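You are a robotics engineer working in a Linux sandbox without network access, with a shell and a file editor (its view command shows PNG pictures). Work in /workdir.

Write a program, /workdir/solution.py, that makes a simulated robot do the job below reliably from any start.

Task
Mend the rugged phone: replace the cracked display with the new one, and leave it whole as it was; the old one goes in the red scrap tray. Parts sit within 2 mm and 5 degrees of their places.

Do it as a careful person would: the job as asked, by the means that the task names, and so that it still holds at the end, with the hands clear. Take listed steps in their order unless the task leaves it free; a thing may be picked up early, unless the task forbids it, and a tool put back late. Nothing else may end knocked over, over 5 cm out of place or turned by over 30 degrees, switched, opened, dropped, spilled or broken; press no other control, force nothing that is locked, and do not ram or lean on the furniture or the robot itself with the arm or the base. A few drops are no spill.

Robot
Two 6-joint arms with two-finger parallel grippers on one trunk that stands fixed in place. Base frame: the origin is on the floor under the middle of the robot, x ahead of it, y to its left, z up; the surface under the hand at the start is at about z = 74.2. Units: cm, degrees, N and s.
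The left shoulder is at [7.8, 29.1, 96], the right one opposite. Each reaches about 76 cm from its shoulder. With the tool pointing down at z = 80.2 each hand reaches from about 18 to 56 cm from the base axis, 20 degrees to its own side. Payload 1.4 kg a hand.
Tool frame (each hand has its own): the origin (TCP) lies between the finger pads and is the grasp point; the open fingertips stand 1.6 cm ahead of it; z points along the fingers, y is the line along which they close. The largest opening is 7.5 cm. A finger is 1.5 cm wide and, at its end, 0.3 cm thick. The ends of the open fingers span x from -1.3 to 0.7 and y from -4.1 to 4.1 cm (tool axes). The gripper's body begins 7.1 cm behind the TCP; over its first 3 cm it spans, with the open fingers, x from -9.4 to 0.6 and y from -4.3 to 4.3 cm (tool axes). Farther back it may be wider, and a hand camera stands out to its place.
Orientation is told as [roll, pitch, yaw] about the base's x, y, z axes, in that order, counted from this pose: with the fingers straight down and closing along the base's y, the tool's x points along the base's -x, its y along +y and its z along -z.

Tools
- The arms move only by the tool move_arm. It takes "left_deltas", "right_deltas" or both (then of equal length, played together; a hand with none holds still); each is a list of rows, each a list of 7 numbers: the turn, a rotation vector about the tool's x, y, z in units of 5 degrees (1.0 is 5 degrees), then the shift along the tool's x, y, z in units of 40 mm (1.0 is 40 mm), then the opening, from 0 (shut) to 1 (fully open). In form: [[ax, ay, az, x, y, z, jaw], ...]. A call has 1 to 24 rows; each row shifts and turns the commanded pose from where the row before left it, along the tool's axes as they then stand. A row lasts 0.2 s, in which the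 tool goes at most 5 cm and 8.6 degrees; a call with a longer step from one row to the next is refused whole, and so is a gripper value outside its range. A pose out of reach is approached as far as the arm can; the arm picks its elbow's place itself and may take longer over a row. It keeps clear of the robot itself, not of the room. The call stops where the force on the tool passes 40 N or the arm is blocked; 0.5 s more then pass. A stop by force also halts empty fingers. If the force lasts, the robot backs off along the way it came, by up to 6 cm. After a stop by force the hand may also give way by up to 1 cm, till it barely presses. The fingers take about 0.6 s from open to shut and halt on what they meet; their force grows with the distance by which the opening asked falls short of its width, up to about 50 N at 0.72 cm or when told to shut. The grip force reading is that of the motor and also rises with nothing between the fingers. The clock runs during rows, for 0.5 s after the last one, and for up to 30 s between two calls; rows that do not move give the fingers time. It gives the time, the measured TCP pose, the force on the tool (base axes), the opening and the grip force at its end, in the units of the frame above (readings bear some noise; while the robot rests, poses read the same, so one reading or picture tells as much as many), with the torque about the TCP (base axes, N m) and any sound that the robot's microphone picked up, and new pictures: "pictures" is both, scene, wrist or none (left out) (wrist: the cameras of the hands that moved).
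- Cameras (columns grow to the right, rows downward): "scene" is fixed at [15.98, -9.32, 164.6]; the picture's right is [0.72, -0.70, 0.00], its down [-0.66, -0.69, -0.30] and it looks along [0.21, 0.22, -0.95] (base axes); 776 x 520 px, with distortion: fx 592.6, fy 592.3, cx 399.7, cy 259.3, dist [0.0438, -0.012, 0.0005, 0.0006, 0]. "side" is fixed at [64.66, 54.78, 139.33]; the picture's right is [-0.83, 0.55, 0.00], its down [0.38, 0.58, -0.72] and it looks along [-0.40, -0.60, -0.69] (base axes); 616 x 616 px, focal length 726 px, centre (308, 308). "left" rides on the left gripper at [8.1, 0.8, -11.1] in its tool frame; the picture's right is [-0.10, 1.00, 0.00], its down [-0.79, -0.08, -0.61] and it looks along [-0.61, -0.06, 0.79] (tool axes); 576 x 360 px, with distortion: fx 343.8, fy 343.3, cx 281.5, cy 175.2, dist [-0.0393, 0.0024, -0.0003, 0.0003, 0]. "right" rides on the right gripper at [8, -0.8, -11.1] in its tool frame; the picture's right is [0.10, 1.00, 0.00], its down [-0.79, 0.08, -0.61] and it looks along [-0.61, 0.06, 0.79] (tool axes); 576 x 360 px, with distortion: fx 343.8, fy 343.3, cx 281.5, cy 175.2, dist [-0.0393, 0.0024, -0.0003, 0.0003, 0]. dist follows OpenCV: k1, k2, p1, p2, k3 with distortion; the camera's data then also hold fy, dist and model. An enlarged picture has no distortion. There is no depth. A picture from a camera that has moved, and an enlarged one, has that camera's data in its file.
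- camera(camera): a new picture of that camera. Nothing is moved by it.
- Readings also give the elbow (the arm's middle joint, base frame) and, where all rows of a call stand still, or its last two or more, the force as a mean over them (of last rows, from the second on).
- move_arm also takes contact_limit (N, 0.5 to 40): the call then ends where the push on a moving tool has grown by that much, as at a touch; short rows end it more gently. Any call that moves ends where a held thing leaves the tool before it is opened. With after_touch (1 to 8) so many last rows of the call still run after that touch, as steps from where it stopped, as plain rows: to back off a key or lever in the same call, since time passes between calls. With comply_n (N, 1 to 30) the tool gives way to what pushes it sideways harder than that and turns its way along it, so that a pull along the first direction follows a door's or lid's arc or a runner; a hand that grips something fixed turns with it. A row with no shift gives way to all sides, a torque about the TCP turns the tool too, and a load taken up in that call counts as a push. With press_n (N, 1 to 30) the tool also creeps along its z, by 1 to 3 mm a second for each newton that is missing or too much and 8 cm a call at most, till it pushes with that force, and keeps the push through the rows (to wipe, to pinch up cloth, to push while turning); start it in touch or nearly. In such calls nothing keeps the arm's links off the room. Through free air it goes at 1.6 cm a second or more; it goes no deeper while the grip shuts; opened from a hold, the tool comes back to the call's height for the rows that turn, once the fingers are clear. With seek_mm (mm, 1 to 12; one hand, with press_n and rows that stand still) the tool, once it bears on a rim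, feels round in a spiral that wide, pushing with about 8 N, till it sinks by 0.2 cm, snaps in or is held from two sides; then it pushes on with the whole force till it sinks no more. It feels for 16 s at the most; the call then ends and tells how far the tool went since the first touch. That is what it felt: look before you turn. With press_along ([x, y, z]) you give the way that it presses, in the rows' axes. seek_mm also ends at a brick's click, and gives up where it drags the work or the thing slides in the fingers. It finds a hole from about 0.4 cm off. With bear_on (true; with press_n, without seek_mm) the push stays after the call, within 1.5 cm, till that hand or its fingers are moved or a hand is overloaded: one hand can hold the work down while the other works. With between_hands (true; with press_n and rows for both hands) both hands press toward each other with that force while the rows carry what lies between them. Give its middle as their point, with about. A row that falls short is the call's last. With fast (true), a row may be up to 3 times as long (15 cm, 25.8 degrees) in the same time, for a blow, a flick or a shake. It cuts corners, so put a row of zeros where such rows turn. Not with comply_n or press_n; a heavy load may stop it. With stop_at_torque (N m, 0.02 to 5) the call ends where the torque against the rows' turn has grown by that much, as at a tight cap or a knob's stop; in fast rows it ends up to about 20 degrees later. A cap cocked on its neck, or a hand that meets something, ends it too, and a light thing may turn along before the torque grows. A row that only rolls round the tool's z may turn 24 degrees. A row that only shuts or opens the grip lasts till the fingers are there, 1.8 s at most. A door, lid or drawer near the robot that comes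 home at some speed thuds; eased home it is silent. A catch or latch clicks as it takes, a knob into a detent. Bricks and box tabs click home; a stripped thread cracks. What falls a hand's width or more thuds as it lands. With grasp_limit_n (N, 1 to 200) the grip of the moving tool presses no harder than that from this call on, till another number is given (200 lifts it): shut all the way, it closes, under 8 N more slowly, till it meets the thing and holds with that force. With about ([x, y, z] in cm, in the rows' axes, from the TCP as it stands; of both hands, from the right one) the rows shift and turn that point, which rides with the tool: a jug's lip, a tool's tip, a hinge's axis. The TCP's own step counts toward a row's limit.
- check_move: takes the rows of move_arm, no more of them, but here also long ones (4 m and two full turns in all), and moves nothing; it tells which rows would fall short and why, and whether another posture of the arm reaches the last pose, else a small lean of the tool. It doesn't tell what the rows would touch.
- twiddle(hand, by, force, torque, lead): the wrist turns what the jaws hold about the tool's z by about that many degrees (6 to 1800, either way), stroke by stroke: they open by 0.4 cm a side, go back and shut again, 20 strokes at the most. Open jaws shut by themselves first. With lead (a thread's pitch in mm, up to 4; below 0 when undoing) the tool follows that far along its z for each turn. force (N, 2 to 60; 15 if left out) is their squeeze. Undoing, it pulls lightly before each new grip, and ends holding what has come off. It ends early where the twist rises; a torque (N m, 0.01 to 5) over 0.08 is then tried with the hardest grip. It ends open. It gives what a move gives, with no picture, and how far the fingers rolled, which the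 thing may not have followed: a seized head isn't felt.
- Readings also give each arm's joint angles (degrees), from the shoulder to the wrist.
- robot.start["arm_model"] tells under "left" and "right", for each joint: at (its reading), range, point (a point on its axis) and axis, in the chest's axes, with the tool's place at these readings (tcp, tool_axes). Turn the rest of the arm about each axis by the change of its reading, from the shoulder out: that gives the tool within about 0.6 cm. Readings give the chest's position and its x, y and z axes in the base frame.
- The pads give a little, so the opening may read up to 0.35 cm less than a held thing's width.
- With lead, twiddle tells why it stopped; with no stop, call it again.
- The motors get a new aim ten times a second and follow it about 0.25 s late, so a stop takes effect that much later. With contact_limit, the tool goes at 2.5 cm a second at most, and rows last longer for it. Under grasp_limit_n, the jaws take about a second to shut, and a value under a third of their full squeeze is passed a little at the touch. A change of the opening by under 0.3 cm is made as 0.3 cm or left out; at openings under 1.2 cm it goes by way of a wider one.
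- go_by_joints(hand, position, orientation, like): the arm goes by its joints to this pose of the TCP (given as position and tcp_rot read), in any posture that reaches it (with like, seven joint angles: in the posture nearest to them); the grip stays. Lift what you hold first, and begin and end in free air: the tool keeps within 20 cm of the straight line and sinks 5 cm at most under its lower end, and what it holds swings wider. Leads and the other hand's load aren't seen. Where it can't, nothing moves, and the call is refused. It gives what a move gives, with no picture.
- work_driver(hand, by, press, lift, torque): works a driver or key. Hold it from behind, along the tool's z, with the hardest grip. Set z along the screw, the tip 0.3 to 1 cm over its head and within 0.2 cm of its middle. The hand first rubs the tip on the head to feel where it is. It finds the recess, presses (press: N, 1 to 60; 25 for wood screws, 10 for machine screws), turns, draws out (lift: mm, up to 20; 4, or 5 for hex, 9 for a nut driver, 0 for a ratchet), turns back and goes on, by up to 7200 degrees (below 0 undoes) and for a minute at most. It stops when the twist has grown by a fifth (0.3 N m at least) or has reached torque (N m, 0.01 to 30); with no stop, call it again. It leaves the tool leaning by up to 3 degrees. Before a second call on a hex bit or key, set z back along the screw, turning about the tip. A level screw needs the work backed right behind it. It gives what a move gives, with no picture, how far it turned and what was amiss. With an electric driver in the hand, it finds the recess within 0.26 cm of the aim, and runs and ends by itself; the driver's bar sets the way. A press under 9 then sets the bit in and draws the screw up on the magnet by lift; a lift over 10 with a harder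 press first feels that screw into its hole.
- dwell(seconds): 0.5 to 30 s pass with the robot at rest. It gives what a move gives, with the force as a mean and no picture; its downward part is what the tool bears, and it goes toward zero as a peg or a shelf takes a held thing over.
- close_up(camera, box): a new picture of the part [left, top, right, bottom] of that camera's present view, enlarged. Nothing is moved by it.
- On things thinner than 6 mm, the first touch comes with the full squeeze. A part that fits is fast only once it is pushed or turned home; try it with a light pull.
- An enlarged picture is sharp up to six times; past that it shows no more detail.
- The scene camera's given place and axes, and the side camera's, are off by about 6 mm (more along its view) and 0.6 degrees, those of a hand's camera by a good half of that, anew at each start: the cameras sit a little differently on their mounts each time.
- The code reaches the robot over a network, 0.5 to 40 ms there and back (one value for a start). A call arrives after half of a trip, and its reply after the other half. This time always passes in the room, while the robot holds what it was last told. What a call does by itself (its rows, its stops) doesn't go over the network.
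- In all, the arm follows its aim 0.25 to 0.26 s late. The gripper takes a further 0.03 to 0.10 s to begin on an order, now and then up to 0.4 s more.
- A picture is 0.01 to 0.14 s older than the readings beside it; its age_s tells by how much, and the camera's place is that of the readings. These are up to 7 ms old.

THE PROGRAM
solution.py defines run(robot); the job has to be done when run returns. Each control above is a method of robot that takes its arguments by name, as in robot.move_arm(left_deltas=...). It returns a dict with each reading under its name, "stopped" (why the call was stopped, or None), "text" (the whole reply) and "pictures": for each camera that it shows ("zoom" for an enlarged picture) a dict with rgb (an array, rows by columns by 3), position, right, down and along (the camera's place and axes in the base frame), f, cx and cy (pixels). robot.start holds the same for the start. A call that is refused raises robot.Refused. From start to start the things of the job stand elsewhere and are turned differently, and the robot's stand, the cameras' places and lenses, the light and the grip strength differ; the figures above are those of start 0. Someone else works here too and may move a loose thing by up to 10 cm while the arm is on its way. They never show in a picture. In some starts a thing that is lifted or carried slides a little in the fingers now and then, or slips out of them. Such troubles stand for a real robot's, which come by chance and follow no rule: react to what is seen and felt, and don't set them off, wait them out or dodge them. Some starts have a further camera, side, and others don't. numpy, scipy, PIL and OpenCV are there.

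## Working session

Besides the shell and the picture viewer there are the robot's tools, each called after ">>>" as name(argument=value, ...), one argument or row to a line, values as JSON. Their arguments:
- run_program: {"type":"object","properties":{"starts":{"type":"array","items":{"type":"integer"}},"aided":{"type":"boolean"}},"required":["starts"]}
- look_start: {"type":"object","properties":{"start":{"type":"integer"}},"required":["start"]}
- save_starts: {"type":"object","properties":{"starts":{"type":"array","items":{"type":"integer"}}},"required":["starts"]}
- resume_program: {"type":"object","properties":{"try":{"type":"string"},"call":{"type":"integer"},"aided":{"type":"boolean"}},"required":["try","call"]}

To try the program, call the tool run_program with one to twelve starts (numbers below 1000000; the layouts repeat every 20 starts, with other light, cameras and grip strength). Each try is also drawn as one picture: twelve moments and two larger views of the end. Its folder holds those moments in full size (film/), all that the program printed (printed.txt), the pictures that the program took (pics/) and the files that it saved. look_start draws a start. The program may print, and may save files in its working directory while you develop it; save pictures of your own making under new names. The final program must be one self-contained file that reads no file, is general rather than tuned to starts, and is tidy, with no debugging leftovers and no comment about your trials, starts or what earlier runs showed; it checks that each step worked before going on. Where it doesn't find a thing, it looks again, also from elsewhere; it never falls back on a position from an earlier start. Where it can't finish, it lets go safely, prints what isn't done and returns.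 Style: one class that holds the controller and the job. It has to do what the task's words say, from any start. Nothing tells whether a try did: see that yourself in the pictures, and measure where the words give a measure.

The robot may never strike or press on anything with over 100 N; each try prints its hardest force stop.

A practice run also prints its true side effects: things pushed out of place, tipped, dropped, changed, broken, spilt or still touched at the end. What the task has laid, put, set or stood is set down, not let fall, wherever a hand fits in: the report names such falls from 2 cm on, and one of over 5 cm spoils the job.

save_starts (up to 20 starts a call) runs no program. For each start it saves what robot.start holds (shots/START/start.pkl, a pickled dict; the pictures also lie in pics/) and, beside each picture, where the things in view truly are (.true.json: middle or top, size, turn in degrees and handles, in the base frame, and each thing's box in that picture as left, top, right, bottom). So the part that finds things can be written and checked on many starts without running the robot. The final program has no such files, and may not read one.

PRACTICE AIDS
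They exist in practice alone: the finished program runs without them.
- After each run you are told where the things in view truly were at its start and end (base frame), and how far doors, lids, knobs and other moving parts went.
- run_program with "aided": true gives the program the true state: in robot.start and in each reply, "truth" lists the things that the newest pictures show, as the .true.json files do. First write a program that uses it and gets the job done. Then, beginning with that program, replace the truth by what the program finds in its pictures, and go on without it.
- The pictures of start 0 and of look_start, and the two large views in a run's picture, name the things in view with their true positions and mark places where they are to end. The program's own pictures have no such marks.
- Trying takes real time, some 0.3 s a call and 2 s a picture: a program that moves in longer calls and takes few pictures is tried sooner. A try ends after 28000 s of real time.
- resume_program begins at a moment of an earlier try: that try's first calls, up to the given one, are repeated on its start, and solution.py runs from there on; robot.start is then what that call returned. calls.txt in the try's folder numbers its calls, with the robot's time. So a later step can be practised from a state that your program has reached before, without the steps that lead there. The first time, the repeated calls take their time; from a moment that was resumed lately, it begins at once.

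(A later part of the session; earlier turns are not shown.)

```bash
cd /workdir && wc dev/p1.py dev/p2.py dev/harness* && cat dev/p1.py
```

```text
  606  3752 28829 dev/p1.py
  843  4916 44323 dev/p2.py
   77   314  4595 dev/harness.py
 1526  8982 77747 total
"""Replace the cracked display of a rugged phone.

The left hand takes the phone apart and builds it up again. The right hand holds the phone down
while the snap fits are pulled off, and lays the old display in the scrap tray. Every grasp and
every fit is steered by matching the parts' edges in the hand camera's pictures.
Units are cm, degrees and N. A pose is a 4 x 4 matrix.
"""
import itertools

import cv2
import numpy as np
from scipy.ndimage import maximum_filter1d
from scipy.spatial import ConvexHull
from scipy.spatial.transform import Rotation


# ---------------------------------------------------------------- geometry

DOWN = np.diag([-1., 1., -1.])      # the tool's axes with the fingers straight down


def pose(place=(0, 0, 0), axes=None):
    T = np.eye(4)
    T[:3, 3] = place
    if axes is not None:
        T[:3, :3] = axes
    return T


def turn(x=0., y=0., z=0.):
    return Rotation.from_euler('xyz', [x, y, z], degrees=True).as_matrix()


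def rise(height):
    return pose([0, 0, height])


def inv(T):
    return pose(-T[:3, :3].T @ T[:3, 3], T[:3, :3].T)


def apply(T, points):
    return np.asarray(points) @ T[:3, :3].T + T[:3, 3]


def twist(v):
    return pose(v[:3], Rotation.from_rotvec(v[3:], degrees=True).as_matrix())


def gap(A, B):
    """The shift and the rotation vector that lead from pose B to pose A."""
    turned = Rotation.from_matrix(A[:3, :3] @ B[:3, :3].T).as_rotvec(degrees=True)
    return np.r_[A[:3, 3] - B[:3, 3], turned]


def stepped(T, v):
    return pose(T[:3, 3] + v[:3], twist(v)[:3, :3] @ T[:3, :3])


def between(A, B, step, angle):
    """Evenly spaced poses from just after A up to B."""
    v = gap(B, A)
    count = max(1, int(np.ceil(max(np.linalg.norm(v[:3]) / step, np.linalg.norm(v[3:]) / angle))))
    return [stepped(A, v * (i + 1) / count) for i in range(count)]


def heading(T):
    return np.degrees(np.arctan2(T[1, 0], T[0, 0]))


def flat(x, y, z, yaw):
    return pose([x, y, z], turn(z=yaw))


def corners(x, y, z):
    return np.array(list(itertools.product(x, y, z)), float)


def sphere(count):
    """Directions spread evenly over a sphere, and the six along the axes."""
    z, angle = np.linspace(-1, 1, count), np.arange(count) * np.pi * (3 - 5 ** .5)
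    return np.r_[np.c_[np.sqrt(1 - z ** 2) * np.cos(angle), np.sqrt(1 - z ** 2) * np.sin(angle), z], np.eye(3), -np.eye(3)]


DIRECTIONS = sphere(1500).astype(np.float32)


def extents(T, pieces):
    """Where each convex piece begins and ends along each of the directions."""
    along = [apply(T, piece).astype(np.float32) @ DIRECTIONS.T for piece in pieces]
    return np.array([(a.min(0), a.max(0)) for a in along])


def clearance(these, those):
    """The narrowest gap between two sets of pieces, given by their extents."""
    return (those[:, None, 0] - these[None, :, 1]).max(2).min()


# ---------------------------------------------------------------- the arms

JOINTS = [0, 1, 3, 4, 5, 6]                         # the six joints among the seven readings
STIFFNESS = np.array([80., 80, 80, 10, 10, 10])     # N m per radian
BACKLASH = np.array([.1, 0, 0, .07, .09, .12])      # degrees by which a link trails its motor
FRICTION = [[.46, 1.35, .85, .66, .66, .6],         # degrees by which a joint trails, going up
            [.46, 1.85, 1.1, .68, .72, .62]]        # and going down


def arm_model(start, hand):
    model = start['arm_model'][hand]
    chest = pose(start['chest position'], np.array(start['chest axes']).T)
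    axis = np.array(model['axis'])[JOINTS] @ chest[:3, :3].T
    tool = pose(model['tcp'], Rotation.from_matrix(np.array(model['tool_axes']).T).as_matrix())
    return dict(at=np.array(model['at'])[JOINTS], range=np.array(model['range'])[JOINTS],
                point=apply(chest, np.array(model['point'])[JOINTS]),
                axis=axis / np.linalg.norm(axis, axis=1)[:, None], tool=chest @ tool)


def chain(arm, q):
    """The tool's pose, and a point on each joint's axis and its direction."""
    turns = Rotation.from_rotvec(arm['axis'] * (q - arm['at'])[:, None], degrees=True).as_matrix()
    T, points, axes = np.eye(4), [], []
    for point, axis, R in zip(arm['point'], arm['axis'], turns):
        points.append(apply(T, point))
        axes.append(T[:3, :3] @ axis)
        T = T @ pose(point - R @ point, R)
    return T @ arm['tool'], np.array(points), np.array(axes)


def forward(arm, q):
    return chain(arm, q)[0]


def jacobian(arm, q):
    T, points, axes = chain(arm, q)
    return np.vstack([np.radians(np.cross(axes, T[:3, 3] - points)).T, axes.T])


def inverse(arm, T, q):
    """Joint angles near q that give the pose T, or None."""
    q = np.array(q, float)
    for _ in range(25):
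        error = gap(T, forward(arm, q))
        if np.abs(error).max() < 1e-3:
            return q
        J = jacobian(arm, q)
        step = np.linalg.solve(J.T @ J + 1e-5 * np.eye(6), J.T @ error)
        q += step * min(1, 25 / np.abs(step).max())
        q[2] = max(q[2], 15)
    return None


def posture(arm, T):
    """The elbow-up joint angles that give the pose T, or None if a joint would be near its end."""
    wrist = apply(T, [-4.4, 0, -16.6]) - arm['point'][0]
    swing = -np.degrees(np.arctan2(wrist[1], wrist[0]))
    q = inverse(arm, T, [swing, 40, 85, 45, 90, 0])
    if q is None:
        return None
    q[5] = (q[5] + 180) % 360 - 180
    inside = (q > arm['range'][:, 0] + 5) & (q < arm['range'][:, 1] - 5)
    return q if inside.all() and q[2] > 35 else None


def pushing(arm, q, force):
    """The commanded pose that makes the soft joints, standing at q, push with this force."""
    torque = np.degrees(jacobian(arm, q)[:3].T @ force) / 100
    return forward(arm, q + np.degrees(torque / STIFFNESS))


# ---------------------------------------------------------------- what the things look like

# Colour, and how much darker and brighter than that it may appear next to its neighbours.
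MATERIALS = dict(
    mat=((118, 138, 120), .7, 1.05), blue=((38, 61, 102), .65, 1.2), yellow=((148, 151, 44), .55, 1.1),
    orange=((203, 97, 28), .4, 1.1), grey=((88, 90, 88), .55, 1.4), black=((22, 22, 22), .5, 1.5),
    glass=((16, 16, 16), .4, 14), metal=((130, 132, 130), .45, 1.8), deck=((95, 96, 94), .8, 1.3),
    cell=((52, 52, 52), .8, 1.15), board=((30, 88, 48), .7, 1.2), red=((150, 52, 48), .5, 1.3),
    finger=((42, 42, 42), .6, 1.2), shade=((118, 138, 120), .35, 1.2))
NAMES = list(MATERIALS)
MAT, SHADE, METAL, BLACK, GLASS, FINGER = map(NAMES.index, ('mat', 'shade', 'metal', 'black', 'glass', 'finger'))


def tones(rgb):
    """Brightness, red against green and yellow against blue, on a log scale."""
    r, g, b = np.moveaxis(np.log(np.asarray(rgb, np.float32) + 14), -1, 0)
    return np.stack([(r + g + b) / 5, r - g, (r + g) / 2 - b], -1)


TONE = tones([colour for colour, _, _ in MATERIALS.values()])
BRIGHTNESS = tones([[np.multiply(colour, k) for k in span] for colour, *span in MATERIALS.values()])[..., 0]


def block(material, x, y, z, radius=0., edges=True, step=.22):
    """An upright block with rounded corners: its bounding planes and points along its edges."""
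    middle = np.array([np.mean(x), np.mean(y), np.mean(z)])
    core = np.array([np.ptp(x), np.ptp(y), np.ptp(z)]) / 2 - [radius, radius, 0]
    around = np.arange(16) * np.pi / 8
    normals = np.r_[np.c_[np.cos(around), np.sin(around), 0 * around], [[0, 0, 1], [0, 0, -1]]]
    offsets = normals @ middle + np.abs(normals) @ core + radius * (normals[:, 2] == 0)
    points, tangents = [], []
    for k in range(4 if edges else 0):
        out = turn(z=90 * k)[:, 0].round()
        along = np.array([-out[1], out[0], 0])
        depth, half = abs(out @ core), abs(along @ core)
        count = int(2 * half / step)
        rim = [(out * (depth + radius) + along * half * (2 * (i + .5) / count - 1), out) for i in range(count)]
        count = int(np.ceil(2.4 * radius / step))
        for angle in (np.arange(count) + .5) / max(count, 1) * np.pi / 2:
            normal = out * np.cos(angle) + along * np.sin(angle)
            rim.append((out * depth + along * half + normal * radius, normal))
        for (point, normal), level in itertools.product(rim, (core[2], -core[2])[:1 + (core[2] > .03)]):
            points.append(middle + point + [0, 0, level])
            tangents.append([-normal[1], normal[0], 0])
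    return dict(material=NAMES.index(material), normals=normals, offsets=offsets, corners=corners(x, y, z),
                points=np.reshape(points, (-1, 3)), tangents=np.reshape(tangents, (-1, 3)))


def lump(material, points):
    """A convex body that hides what lies behind it."""
    planes = np.resize(np.unique(ConvexHull(points).equations.round(5), axis=0), (18, 4))
    return dict(material=NAMES.index(material), normals=planes[:, :3], offsets=-planes[:, 3], corners=points,
                points=np.zeros((0, 3)), tangents=np.zeros((0, 3)))


def span(half):
    return -half, half


def fixture_shape():
    shape = [block('blue', span(9.18), span(4.535), (0, .83), .79),
             block('black', span(5.2), span(1.9), (.83, 1.4), edges=False),
             lump('yellow', [[x, y, z] for x, y in ((7.5, -1.1), (7.5, 1.1), (8.9, 0)) for z in (.7, .85)])]
    for a, b in itertools.product((1, -1), repeat=2):
        shape += [block('black', (a * 5.75, a * 7.73), (b * 2.955, b * 3.38), (.83, 1.81)),
                  block('black', (a * 7.29, a * 7.73), (b * 1.18, b * 3.38), (.83, 1.81)),
                  block('metal', (a * 8.29, a * 8.89), (b * 3.645, b * 4.245), (.88, .92), .3, step=.15)]
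    return shape


def body_shape():
    shape = [block('black', span(7.2), span(2.845), (1.39, 2.42), .5),
             block('deck', span(7.2), span(2.845), (2.42, 2.43), .5),
             block('cell', (-4.5, 1.38), span(2.), (2.43, 2.44), .3),
             block('board', (2.08, 4.59), span(2.), (2.43, 2.44), .2),
             block('orange', (5.21, 5.62), span(1.72), (2.43, 2.44))]
    for a in (1, -1):
        shape += [block('black', (a * 5.69, a * 6.555), span(2.4), (2.43, 2.55)),
                  block('black', span(4.98), (a * 2.52, a * 2.665), (2.43, 2.56))]
        shape += [block('metal', (a * 5.85, a * 6.15), (b * 1.45, b * 1.75), (2.55, 2.86), .15, edges=False)
                  for b in (1, -1)]
    return shape


def display_shape(seated=False):
    """In the phone, its polished sides mirror the dark rails."""
    shape = [block('metal', span(5.19), span(2.5), (0, .45), .3, edges=False),
             block('glass', span(5.19), span(2.505), (.45, .47), .3),
             block('orange', (5, 5.65), span(1.72), (0, .08)),
             block('metal', (-5.65, -5), span(1.72), (0, .08))]
    return shape + [block('glass', span(4.95), span(2.505), (0, .45), edges=False)] * seated


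def bracket_shape(seated=False):
    """On the mat, the mat shows in its holes and in its polished sides."""
    shape = [block('metal', span(.52), span(2.2), (0 if seated else .37, .39), step=.15)]
    shape += [block('mat', span(.52), span(2.2), (0, .37), edges=False)] * (not seated)
    return shape + [block('cell' if seated else 'mat', span(.205), (b * 1.395, b * 1.805), (.39, .4), .205, step=.12)
                    for b in (1, -1)]


def bezel_shape():
    shape = []
    for a in (1, -1):
        shape += [block('yellow', span(6.7), (a * 2.29, a * 3.005), (.66, .68)),
                  block('yellow', span(6.7), (a * 2.72, a * 3.005), (0, .66)),
                  block('yellow', (a * 4.98, a * 6.7), span(2.5), (.66, .68)),
                  block('yellow', (a * 6.2, a * 7.2), span(3.005), (0, .68), .5),
                  block('black', (a * 5.36, a * 5.52), span(.8), (.68, .7), edges=False)]
    return shape


def bumper_shape(material, end):
    return [block(material, span(.835), span(3.275), (.98, 1.33), .18),
            block(material, (end * .6, end * .86), span(3.065), (0, .98))] + [
        block(material, (-end * .85, end * .86), (b * 3.065, b * 3.305), (0, .98)) for b in (1, -1)]


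def tray_shape():
    shape = [block('red', span(8.), span(5.5), (0, .4), .9)]
    for a in (1, -1):
        shape += [block('red', span(7.4), (a * 5.2, a * 5.5), (.4, 2.4)),
                  block('red', (a * 7.7, a * 8.), span(4.9), (.4, 2.4))]
    return shape


def rest_shape():
    return [block('black', span(3.4), span(2.), (0, 1.1), edges=False)]


def hand_pieces(hand, opening, margin=0.):
    """The corners of the convex pieces of a hand: fingers from the tips up, body, wrist and camera."""
    levels = [(1.6 + margin, -.45, .3), (.2, -1.75, .65), (-2, -3.7, 1.6), (-5.2, -6.2, 2.6), (-6.2, -9.4, 3.5),
              (-7.3, -9.4, 3.5)]
    pieces = [np.array([[x, side * y, z] for z, back, thick in pair for x in (back - margin, .65 + margin)
                        for y in (opening / 2 - margin, opening / 2 + thick + margin)])
              for pair in zip(levels, levels[1:]) for side in (1, -1)]
    side = 1 if hand == 'left' else -1
    camera = pose([8.1, .8 * side, -11.1], turn(y=-37.6))
    return pieces + [corners((-9.4 - margin, .65 + margin), span(4.3 + margin), (-10.1, -7.1 + margin)),
                     corners((-7.4, -1.4), span(3), (-22, -10)),
                     apply(camera, corners(span(1.3), span(1.3), (-2.6, -.4)))]


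def hand_shape(hand, opening, margin):
    return [lump('finger', piece) for piece in hand_pieces(hand, opening, margin)]


def finger_outline(opening):
    """Points along the fingers' outline as the hand camera sees it, and their tangents."""
    lines = [((-1.711, .006, .2), (-.504, .016, 1.618), 8), ((-.504, .016, 1.618), (.6, .016, 1.608), 8),
             ((.62, .14, 1.6), (.62, .22, 1.6), 4), ((.65, .271, 1.55), (.65, .55, 0), 12)]
    points, tangents = [], []
    for side, (a, b, count) in itertools.product((1, -1), lines):
        a, b = (np.add(end, [0, opening / 2, 0]) * [1, side, 1] for end in (a, b))
        points += list(np.linspace(a + .12 * (b - a), b - .12 * (b - a), count))
        tangents += [(a - b) * side] * count
    return np.array(points), np.array(tangents)


# ---------------------------------------------------------------- matching edges in a picture

def make_view(picture):
    """A picture without distortion, with its camera's data."""
    rgb, f = picture['rgb'], picture['f']
    centre = np.array([picture['cx'], picture['cy']]) - .5
    if 'dist' in picture:
        lens = [np.array([[f, 0, centre[0]], [0, fy, centre[1]], [0, 0, 1]]) for fy in (picture['fy'], f)]
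        rgb = cv2.undistort(rgb, lens[0], np.array(picture['dist']), None, lens[1])
    axes = Rotation.from_matrix(np.c_[picture['right'], picture['down'], picture['along']]).as_matrix()
    return dict(rgb=rgb.astype(np.float32), f=f, centre=centre, size=np.array(rgb.shape[1::-1]),
                pose=pose(picture['position'], axes))


def pixels(view, points):
    return points[..., :2] / np.maximum(points[..., 2:], 1e-3) * view['f'] + view['centre']


def read_at(image, uv):
    uv = uv.astype(np.float32)
    return cv2.remap(image, uv[..., 0], uv[..., 1], cv2.INTER_LINEAR, borderMode=cv2.BORDER_REPLICATE)


def placed(scene, name):
    """The pose of a node of a scene in the frame of the scene's root."""
    return placed(scene, scene[name]['on']) @ scene[name]['pose'] if name in scene else np.eye(4)


def cast(view, scene, uv):
    """The depth and the material of what each pixel shows; the mat where it shows nothing else."""
    rays = np.c_[(uv - view['centre']) / view['f'], np.ones(len(uv))].astype(np.float32)
    depth, material = np.full(len(uv), 1e3), np.zeros(len(uv), int)
    for name, node in scene.items():
        T = placed(scene, name)
        for solid in node.get('shape', ()):
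            normals = solid['normals'] @ T[:3, :3].T
            slope = normals.astype(np.float32) @ rays.T + 1e-9
            reach = (solid['offsets'] + normals @ T[:3, 3]).astype(np.float32)[:, None] / slope
            enter, leave = np.where(slope < 0, reach, -1e3).max(0), np.where(slope > 0, reach, 1e3).min(0)
            hit = (0 < enter) & (enter < leave) & (enter < depth - 1e-3)
            depth[hit], material[hit] = enter[hit], solid['material']
    return depth, material


def project_edges(view, T, points, tangents):
    uv = pixels(view, apply(T, points))
    along = pixels(view, apply(T, points + .01 * tangents)) - uv
    along /= np.linalg.norm(along, axis=1)[:, None] + 1e-9
    return dict(points=points, at=apply(T, points), uv=uv, normal=np.c_[-along[:, 1], along[:, 0]],
                lengthwise=np.abs(tangents[:, 0]) > np.abs(tangents[:, 1]))


def chosen(samples, keep):
    return {key: value[keep] for key, value in samples.items()}


def visible_edges(view, scene, names):
    """The points on these things' edges that show as a border between two materials."""
    found = []
    for name in names:
        points, tangents = (np.concatenate([solid[key] for solid in scene[name]['shape']])
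                            for key in ('points', 'tangents'))
        found.append(dict(project_edges(view, placed(scene, name), points, tangents),
                          name=np.full(len(points), name)))
    S = {key: np.concatenate([part[key] for part in found]) for key in found[0]}
    S = chosen(S, (S['at'][:, 2] > 1) & (S['uv'] > 5).all(1) & (S['uv'] < view['size'] - 6).all(1))
    beside = S['uv'] + np.array([-3.5, -1, 1, 3.5])[:, None, None] * S['normal']
    depth, material = (a.reshape(4, -1) for a in cast(view, scene, beside.reshape(-1, 2)))
    S['a'], S['b'] = material[1], material[2]
    behind = (depth - S['at'][:, 2]) / (.08 + 4 * S['at'][:, 2] / view['f'])
    in_front = (np.abs(behind[1:3]) < 1).any(0) & (behind > -3).all(0)
    border = (material[0] == S['a']) & (S['a'] != S['b']) & (S['b'] == material[3])
    dark = np.isin(material, (BLACK, GLASS)).all(0)
    return chosen(S, in_front & border & ~dark & (material != FINGER).all(0))


def by_tint(S):
    """The samples between metal and mat, which differ in tint but not reliably in brightness."""
    return ((np.minimum(S['a'], S['b']) == MAT) & (np.maximum(S['a'], S['b']) == METAL))[:, None, None]


def likeness(S, change):
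    """How much each change of tone looks like the border between its sample's two materials."""
    a, b = S['a'][:, None], S['b'][:, None]
    change = np.where(by_tint(S), change * [0, 2, 1], change)
    expected = np.broadcast_to(TONE[b] - TONE[a], change.shape).copy()
    size = np.clip(np.linalg.norm(expected, axis=-1), .25, .6)
    expected[..., 0] = np.clip(change[..., 0], BRIGHTNESS[b, 0] - BRIGHTNESS[a, 1], BRIGHTNESS[b, 1] - BRIGHTNESS[a, 0])
    along = (change * expected).sum(-1) / (np.linalg.norm(expected, axis=-1) + 1e-3)
    cosine = along / (np.linalg.norm(change, axis=-1) + .01)
    return np.sqrt(np.clip(along / size, 0, 1.3)) * np.clip(cosine, 0, 1) ** 3


def find_edges(view, S, reach):
    """Search across each sample for its border; gives where it is and how good it looks."""
    if not len(S['uv']):
        return S['uv'], np.zeros(0)
    steps = np.arange(-reach - 4, reach + 4.01, .5)
    line = S['uv'][:, None] + steps[:, None] * S['normal'][:, None]
    profile = sum(read_at(view['rgb'], line + k * S['normal'][:, None, ::-1] * [1, -1]) for k in (-1.5, 0, 1.5)) / 3
    tone = tones(profile)
    score = likeness(S, tone[:, 12:-4] - tone[:, 4:-12])
    best = (score * (1 - .35 * (steps[8:-8] / reach) ** 2)).argmax(1)
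    rows = np.arange(len(best))
    quality = score[rows, best]
    profile = np.where(by_tint(S), 100 * tone * [0, 1, 0], profile)
    for _ in range(2):
        window = profile[rows[:, None], best[:, None] + np.arange(2, 15)]
        before, after = window[:, :2].mean(1, keepdims=True), window[:, -2:].mean(1, keepdims=True)
        share = ((window - before) * (after - before)).sum(2) / (((after - before) ** 2).sum(2) + 1e-3)
        offset = steps[best + 8] + (.5 - np.clip(share[:, 1:-1], -.2, 1.2)).sum(1) / 2
        best = np.clip(np.round((offset + reach) * 2).astype(int), 0, score.shape[1] - 1)
    return S['uv'] + offset[:, None] * S['normal'], quality


def find_shifts(view, S, axes, reach, scale=3):
    """The few shifts along the first two of these axes, up to reach, under which the samples match best.
    Lengthwise and crosswise edges count alike, however many there are of each."""
    if not len(S['uv']):
        return []
    small = cv2.resize(view['rgb'], None, fx=1 / scale, fy=1 / scale, interpolation=cv2.INTER_AREA)
    small = cv2.GaussianBlur(tones(small), (0, 0), .7)
    step = max(scale * np.median(S['at'][:, 2]) / view['f'], reach / 30)
    grid = np.arange(-(reach // step), reach // step + 1) * step
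    shifts = np.stack(np.meshgrid(grid, grid), -1).reshape(-1, 2) @ axes[:, :2].T
    groups = [np.flatnonzero(S['lengthwise'] == kind) for kind in (False, True)]
    S = chosen(S, np.concatenate([rows[::len(rows) // 80 + 1] for rows in groups]))
    uv = pixels(view, S['at'][:, None] + shifts)
    sides = [read_at(small, (uv + k * S['normal'][:, None] + .5) / scale - .5) for k in (-4, 4)]
    inside = ((uv > 0) & (uv < view['size'])).all(-1)
    score = np.where(inside, likeness(S, sides[1] - sides[0]), .2).mean(0)
    distance = np.linalg.norm(shifts, axis=1)
    score *= 1 - .15 * (distance / reach) ** 2
    best = []
    for _ in range(3):
        best.append(shifts[score.argmax()])
        score[np.linalg.norm(shifts - best[-1], axis=1) < 4 * step] = 0
    return best


def adjust(view, scene, priors, S, seen, quality, tolerance):
    """Move the scene's free nodes so that the samples fall on the borders seen; gives the misses."""
    def carried_by(name, node):
        return name == node or name in scene and carried_by(scene[name]['on'], node)

    groups = {name: S['name'] == name for name in set(S['name'])}
    for _ in range(5):
        points = np.zeros_like(S['points'])
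        for name, rows in groups.items():
            points[rows] = apply(placed(scene, name), S['points'][rows])
        miss = ((pixels(view, points) - seen) * S['normal']).sum(1)
        depth = points[:, 2:]
        slope = np.c_[S['normal'], -(S['normal'] * points[:, :2] / depth).sum(1)] * view['f'] / depth
        columns, drift = [], []
        for node, (start, spread) in priors.items():
            T = placed(scene, node)
            rows = np.isin(S['name'], [name for name in groups if carried_by(name, node)])
            lever = np.radians(np.cross(points - T[:3, 3], slope))
            columns.append(np.c_[slope @ T[:3, :3], lever @ T[:3, :3]] * rows[:, None])
            drift.append(gap(inv(start) @ scene[node]['pose'], np.eye(4)))
        J = np.hstack(columns)
        firmness = 1 / np.concatenate([spread for _, spread in priors.values()]) ** 2
        weight = (quality > .4) * quality / (1 + (miss / tolerance) ** 2) ** 2 / (1.5 * tolerance) ** 2
        step = -np.linalg.solve(J.T @ (J * weight[:, None]) + np.diag(firmness),
                                J.T @ (weight * miss) + firmness * np.concatenate(drift))
        for node, v in zip(priors, step.reshape(-1, 6)):
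            scene[node]['pose'] = scene[node]['pose'] @ twist(v)
    return miss


def track(view, scene, names, spreads, search=0):
    """Fit the nodes named in spreads, each within its six spreads, to the edges of the named things, which
    may be as far off as search. Gives the share of the edges that match, lengthwise and crosswise alike."""
    def restore(poses):
        for node in priors:
            scene[node]['pose'] = poses[node]

    def fit(start, shift, reaches):
        restore(start)
        if shift is not None:
            S = visible_edges(view, scene, names)
            adjust(view, scene, priors, S, pixels(view, S['at'] + shift), np.ones(len(S['uv'])), 8.)
        for reach in reaches:
            S = visible_edges(view, scene, names)
            seen, quality = find_edges(view, S, reach)
            miss = adjust(view, scene, priors, S, seen, quality, max(1., reach / 3))
        good = (quality > .4) & (np.abs(miss) < 1.3)
        overall = good.sum() / max(len(good), 30)
        shares = [(good[kind].sum() + 6 * overall) / (kind.sum() + 6) for kind in (S['lengthwise'], ~S['lengthwise'])]
        return np.mean(shares), {node: scene[node]['pose'] for node in priors}

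    def shifts(poses, reach):
        restore(poses)
        found = find_shifts(view, visible_edges(view, scene, names), placed(scene, names[0])[:3, :3], reach)
        return [(poses, shift, (12, 7, 4, 3)) for shift in found]

    def beginnings():
        if search:
            yield from shifts(first, search)
        else:
            yield from ((first, None, reaches) for reaches in ((6, 4, 3), (12, 7, 4, 3)))
        yield from shifts(best[1], max(search, .6))

    priors = {node: (scene[node]['pose'], np.array(spread, float)) for node, spread in spreads.items()}
    first = {node: scene[node]['pose'] for node in priors}
    best = (0, first)
    for beginning in beginnings():
        best = max(best, fit(*beginning), key=lambda result: result[0])
        if best[0] > .88:
            break
    restore(best[1])
    return best[0]


# ---------------------------------------------------------------- the bench from above

BENCH = 74.2                # the height of the mat
CELL = .2
GRID = np.stack(np.meshgrid(np.arange(12, 68, CELL), np.arange(-44, 56, CELL), indexing='ij'), -1)


def overhead(view, scene, height):
    """The tones of a picture on a level plane of the bench, relative to the mat's, and where they can be seen."""
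    points = apply(placed(scene, 'bench'), np.dstack([GRID, np.full(GRID.shape[:2], height)]))
    uv = pixels(view, points)
    clear = ((uv > 3) & (uv < view['size'] - 4)).all(-1)[::3, ::3]
    clear[clear] = cast(view, scene, uv[::3, ::3][clear])[0] >= 1e3
    clear = cv2.erode(clear.astype(np.uint8), np.ones((3, 3)))
    clear = cv2.resize(clear, uv.shape[1::-1], interpolation=cv2.INTER_NEAREST) > 0
    rgb = read_at(cv2.GaussianBlur(view['rgb'], (0, 0), .8), uv)
    tint = tones(rgb)[..., 1:]
    greenish = clear & (np.linalg.norm(tint - TONE[MAT, 1:], axis=-1) < .2) & (rgb[..., 1] > 50)
    if greenish.sum() < 1000:
        return tones(rgb), clear & False
    mat = greenish & (tint[..., 0] <= np.percentile(tint[greenish, 0], 20))
    for _ in range(3):
        mat = greenish & (np.linalg.norm(tint - np.median(tint[mat], axis=0), axis=-1) < .07)
    return tones(rgb * np.array(MATERIALS['mat'][0]) / np.median(rgb[mat], axis=0)), clear


def resemblance(tone, material):
    """How much each tone looks like a material, from 0 to 1."""
    tint = TONE[material, 1:]
    off_tint = np.linalg.norm(tone[..., 1:] - tint, axis=-1) / (.07 + .3 * max(0, np.linalg.norm(tint) - .2))
    off_light = (tone[..., 0] - np.clip(tone[..., 0], *BRIGHTNESS[material])) / .2
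    return np.exp(-(off_tint ** 2 + off_light ** 2) / 2)


def from_above(things, radius):
    """The materials that these things show from above, ringed by mat; -1 elsewhere."""
    steps = np.arange(-round(radius / CELL), round(radius / CELL) + 1)
    uv = np.stack(np.meshgrid(steps, -steps, indexing='ij'), -1).reshape(-1, 2)
    scene = dict(things, bench=dict(on='camera', pose=pose([0, 0, 200], np.diag([1., -1, -1]))))
    depth, material = (a.reshape(len(steps), -1) for a in cast(dict(f=200 / CELL, centre=0), scene, uv))
    away = cv2.distanceTransform((depth >= 1e3).astype(np.uint8), cv2.DIST_L2, 3) * CELL
    return np.where((away == 0) | (away > .5) & (away < 1.5), material, -1).astype(np.float32)


def best_places(template, tone, clear):
    """The few places and headings, best first, at which the bench looks like the template."""
    materials = [m for m in np.unique(template).astype(int) if m >= 0 and (template == m).sum() > 20]
    looks = {m: np.where(clear, resemblance(tone, m), .3).astype(np.float32) for m in materials}
    weight = {m: np.sqrt((template == m).sum()) for m in materials if m != MAT}
    middle, yaws, scores = (len(template) - 1) / 2, np.arange(-90, 90, 7.5), []
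    for yaw in yaws:
        turned = cv2.warpAffine(template, cv2.getRotationMatrix2D((middle, middle), yaw, 1), template.shape,
                                flags=cv2.INTER_NEAREST, borderValue=-1)
        mean = {m: cv2.filter2D(looks[m], -1, (turned == m) / np.float32((turned == m).sum()),
                                borderType=cv2.BORDER_CONSTANT) for m in materials}
        scores.append(mean[MAT] ** 2 * sum(mean[m] * weight[m] for m in weight) / sum(weight.values()))
    best, score = np.argmax(scores, 0), np.max(scores, 0)
    found = []
    while score.max() > .2 and len(found) < 3:
        cell = np.unravel_index(score.argmax(), score.shape)
        found.append((*GRID[cell], yaws[best[cell]], score[cell]))
        score[np.linalg.norm(GRID - GRID[cell], axis=-1) < 2 + middle * CELL / 2] = 0
    return found
```

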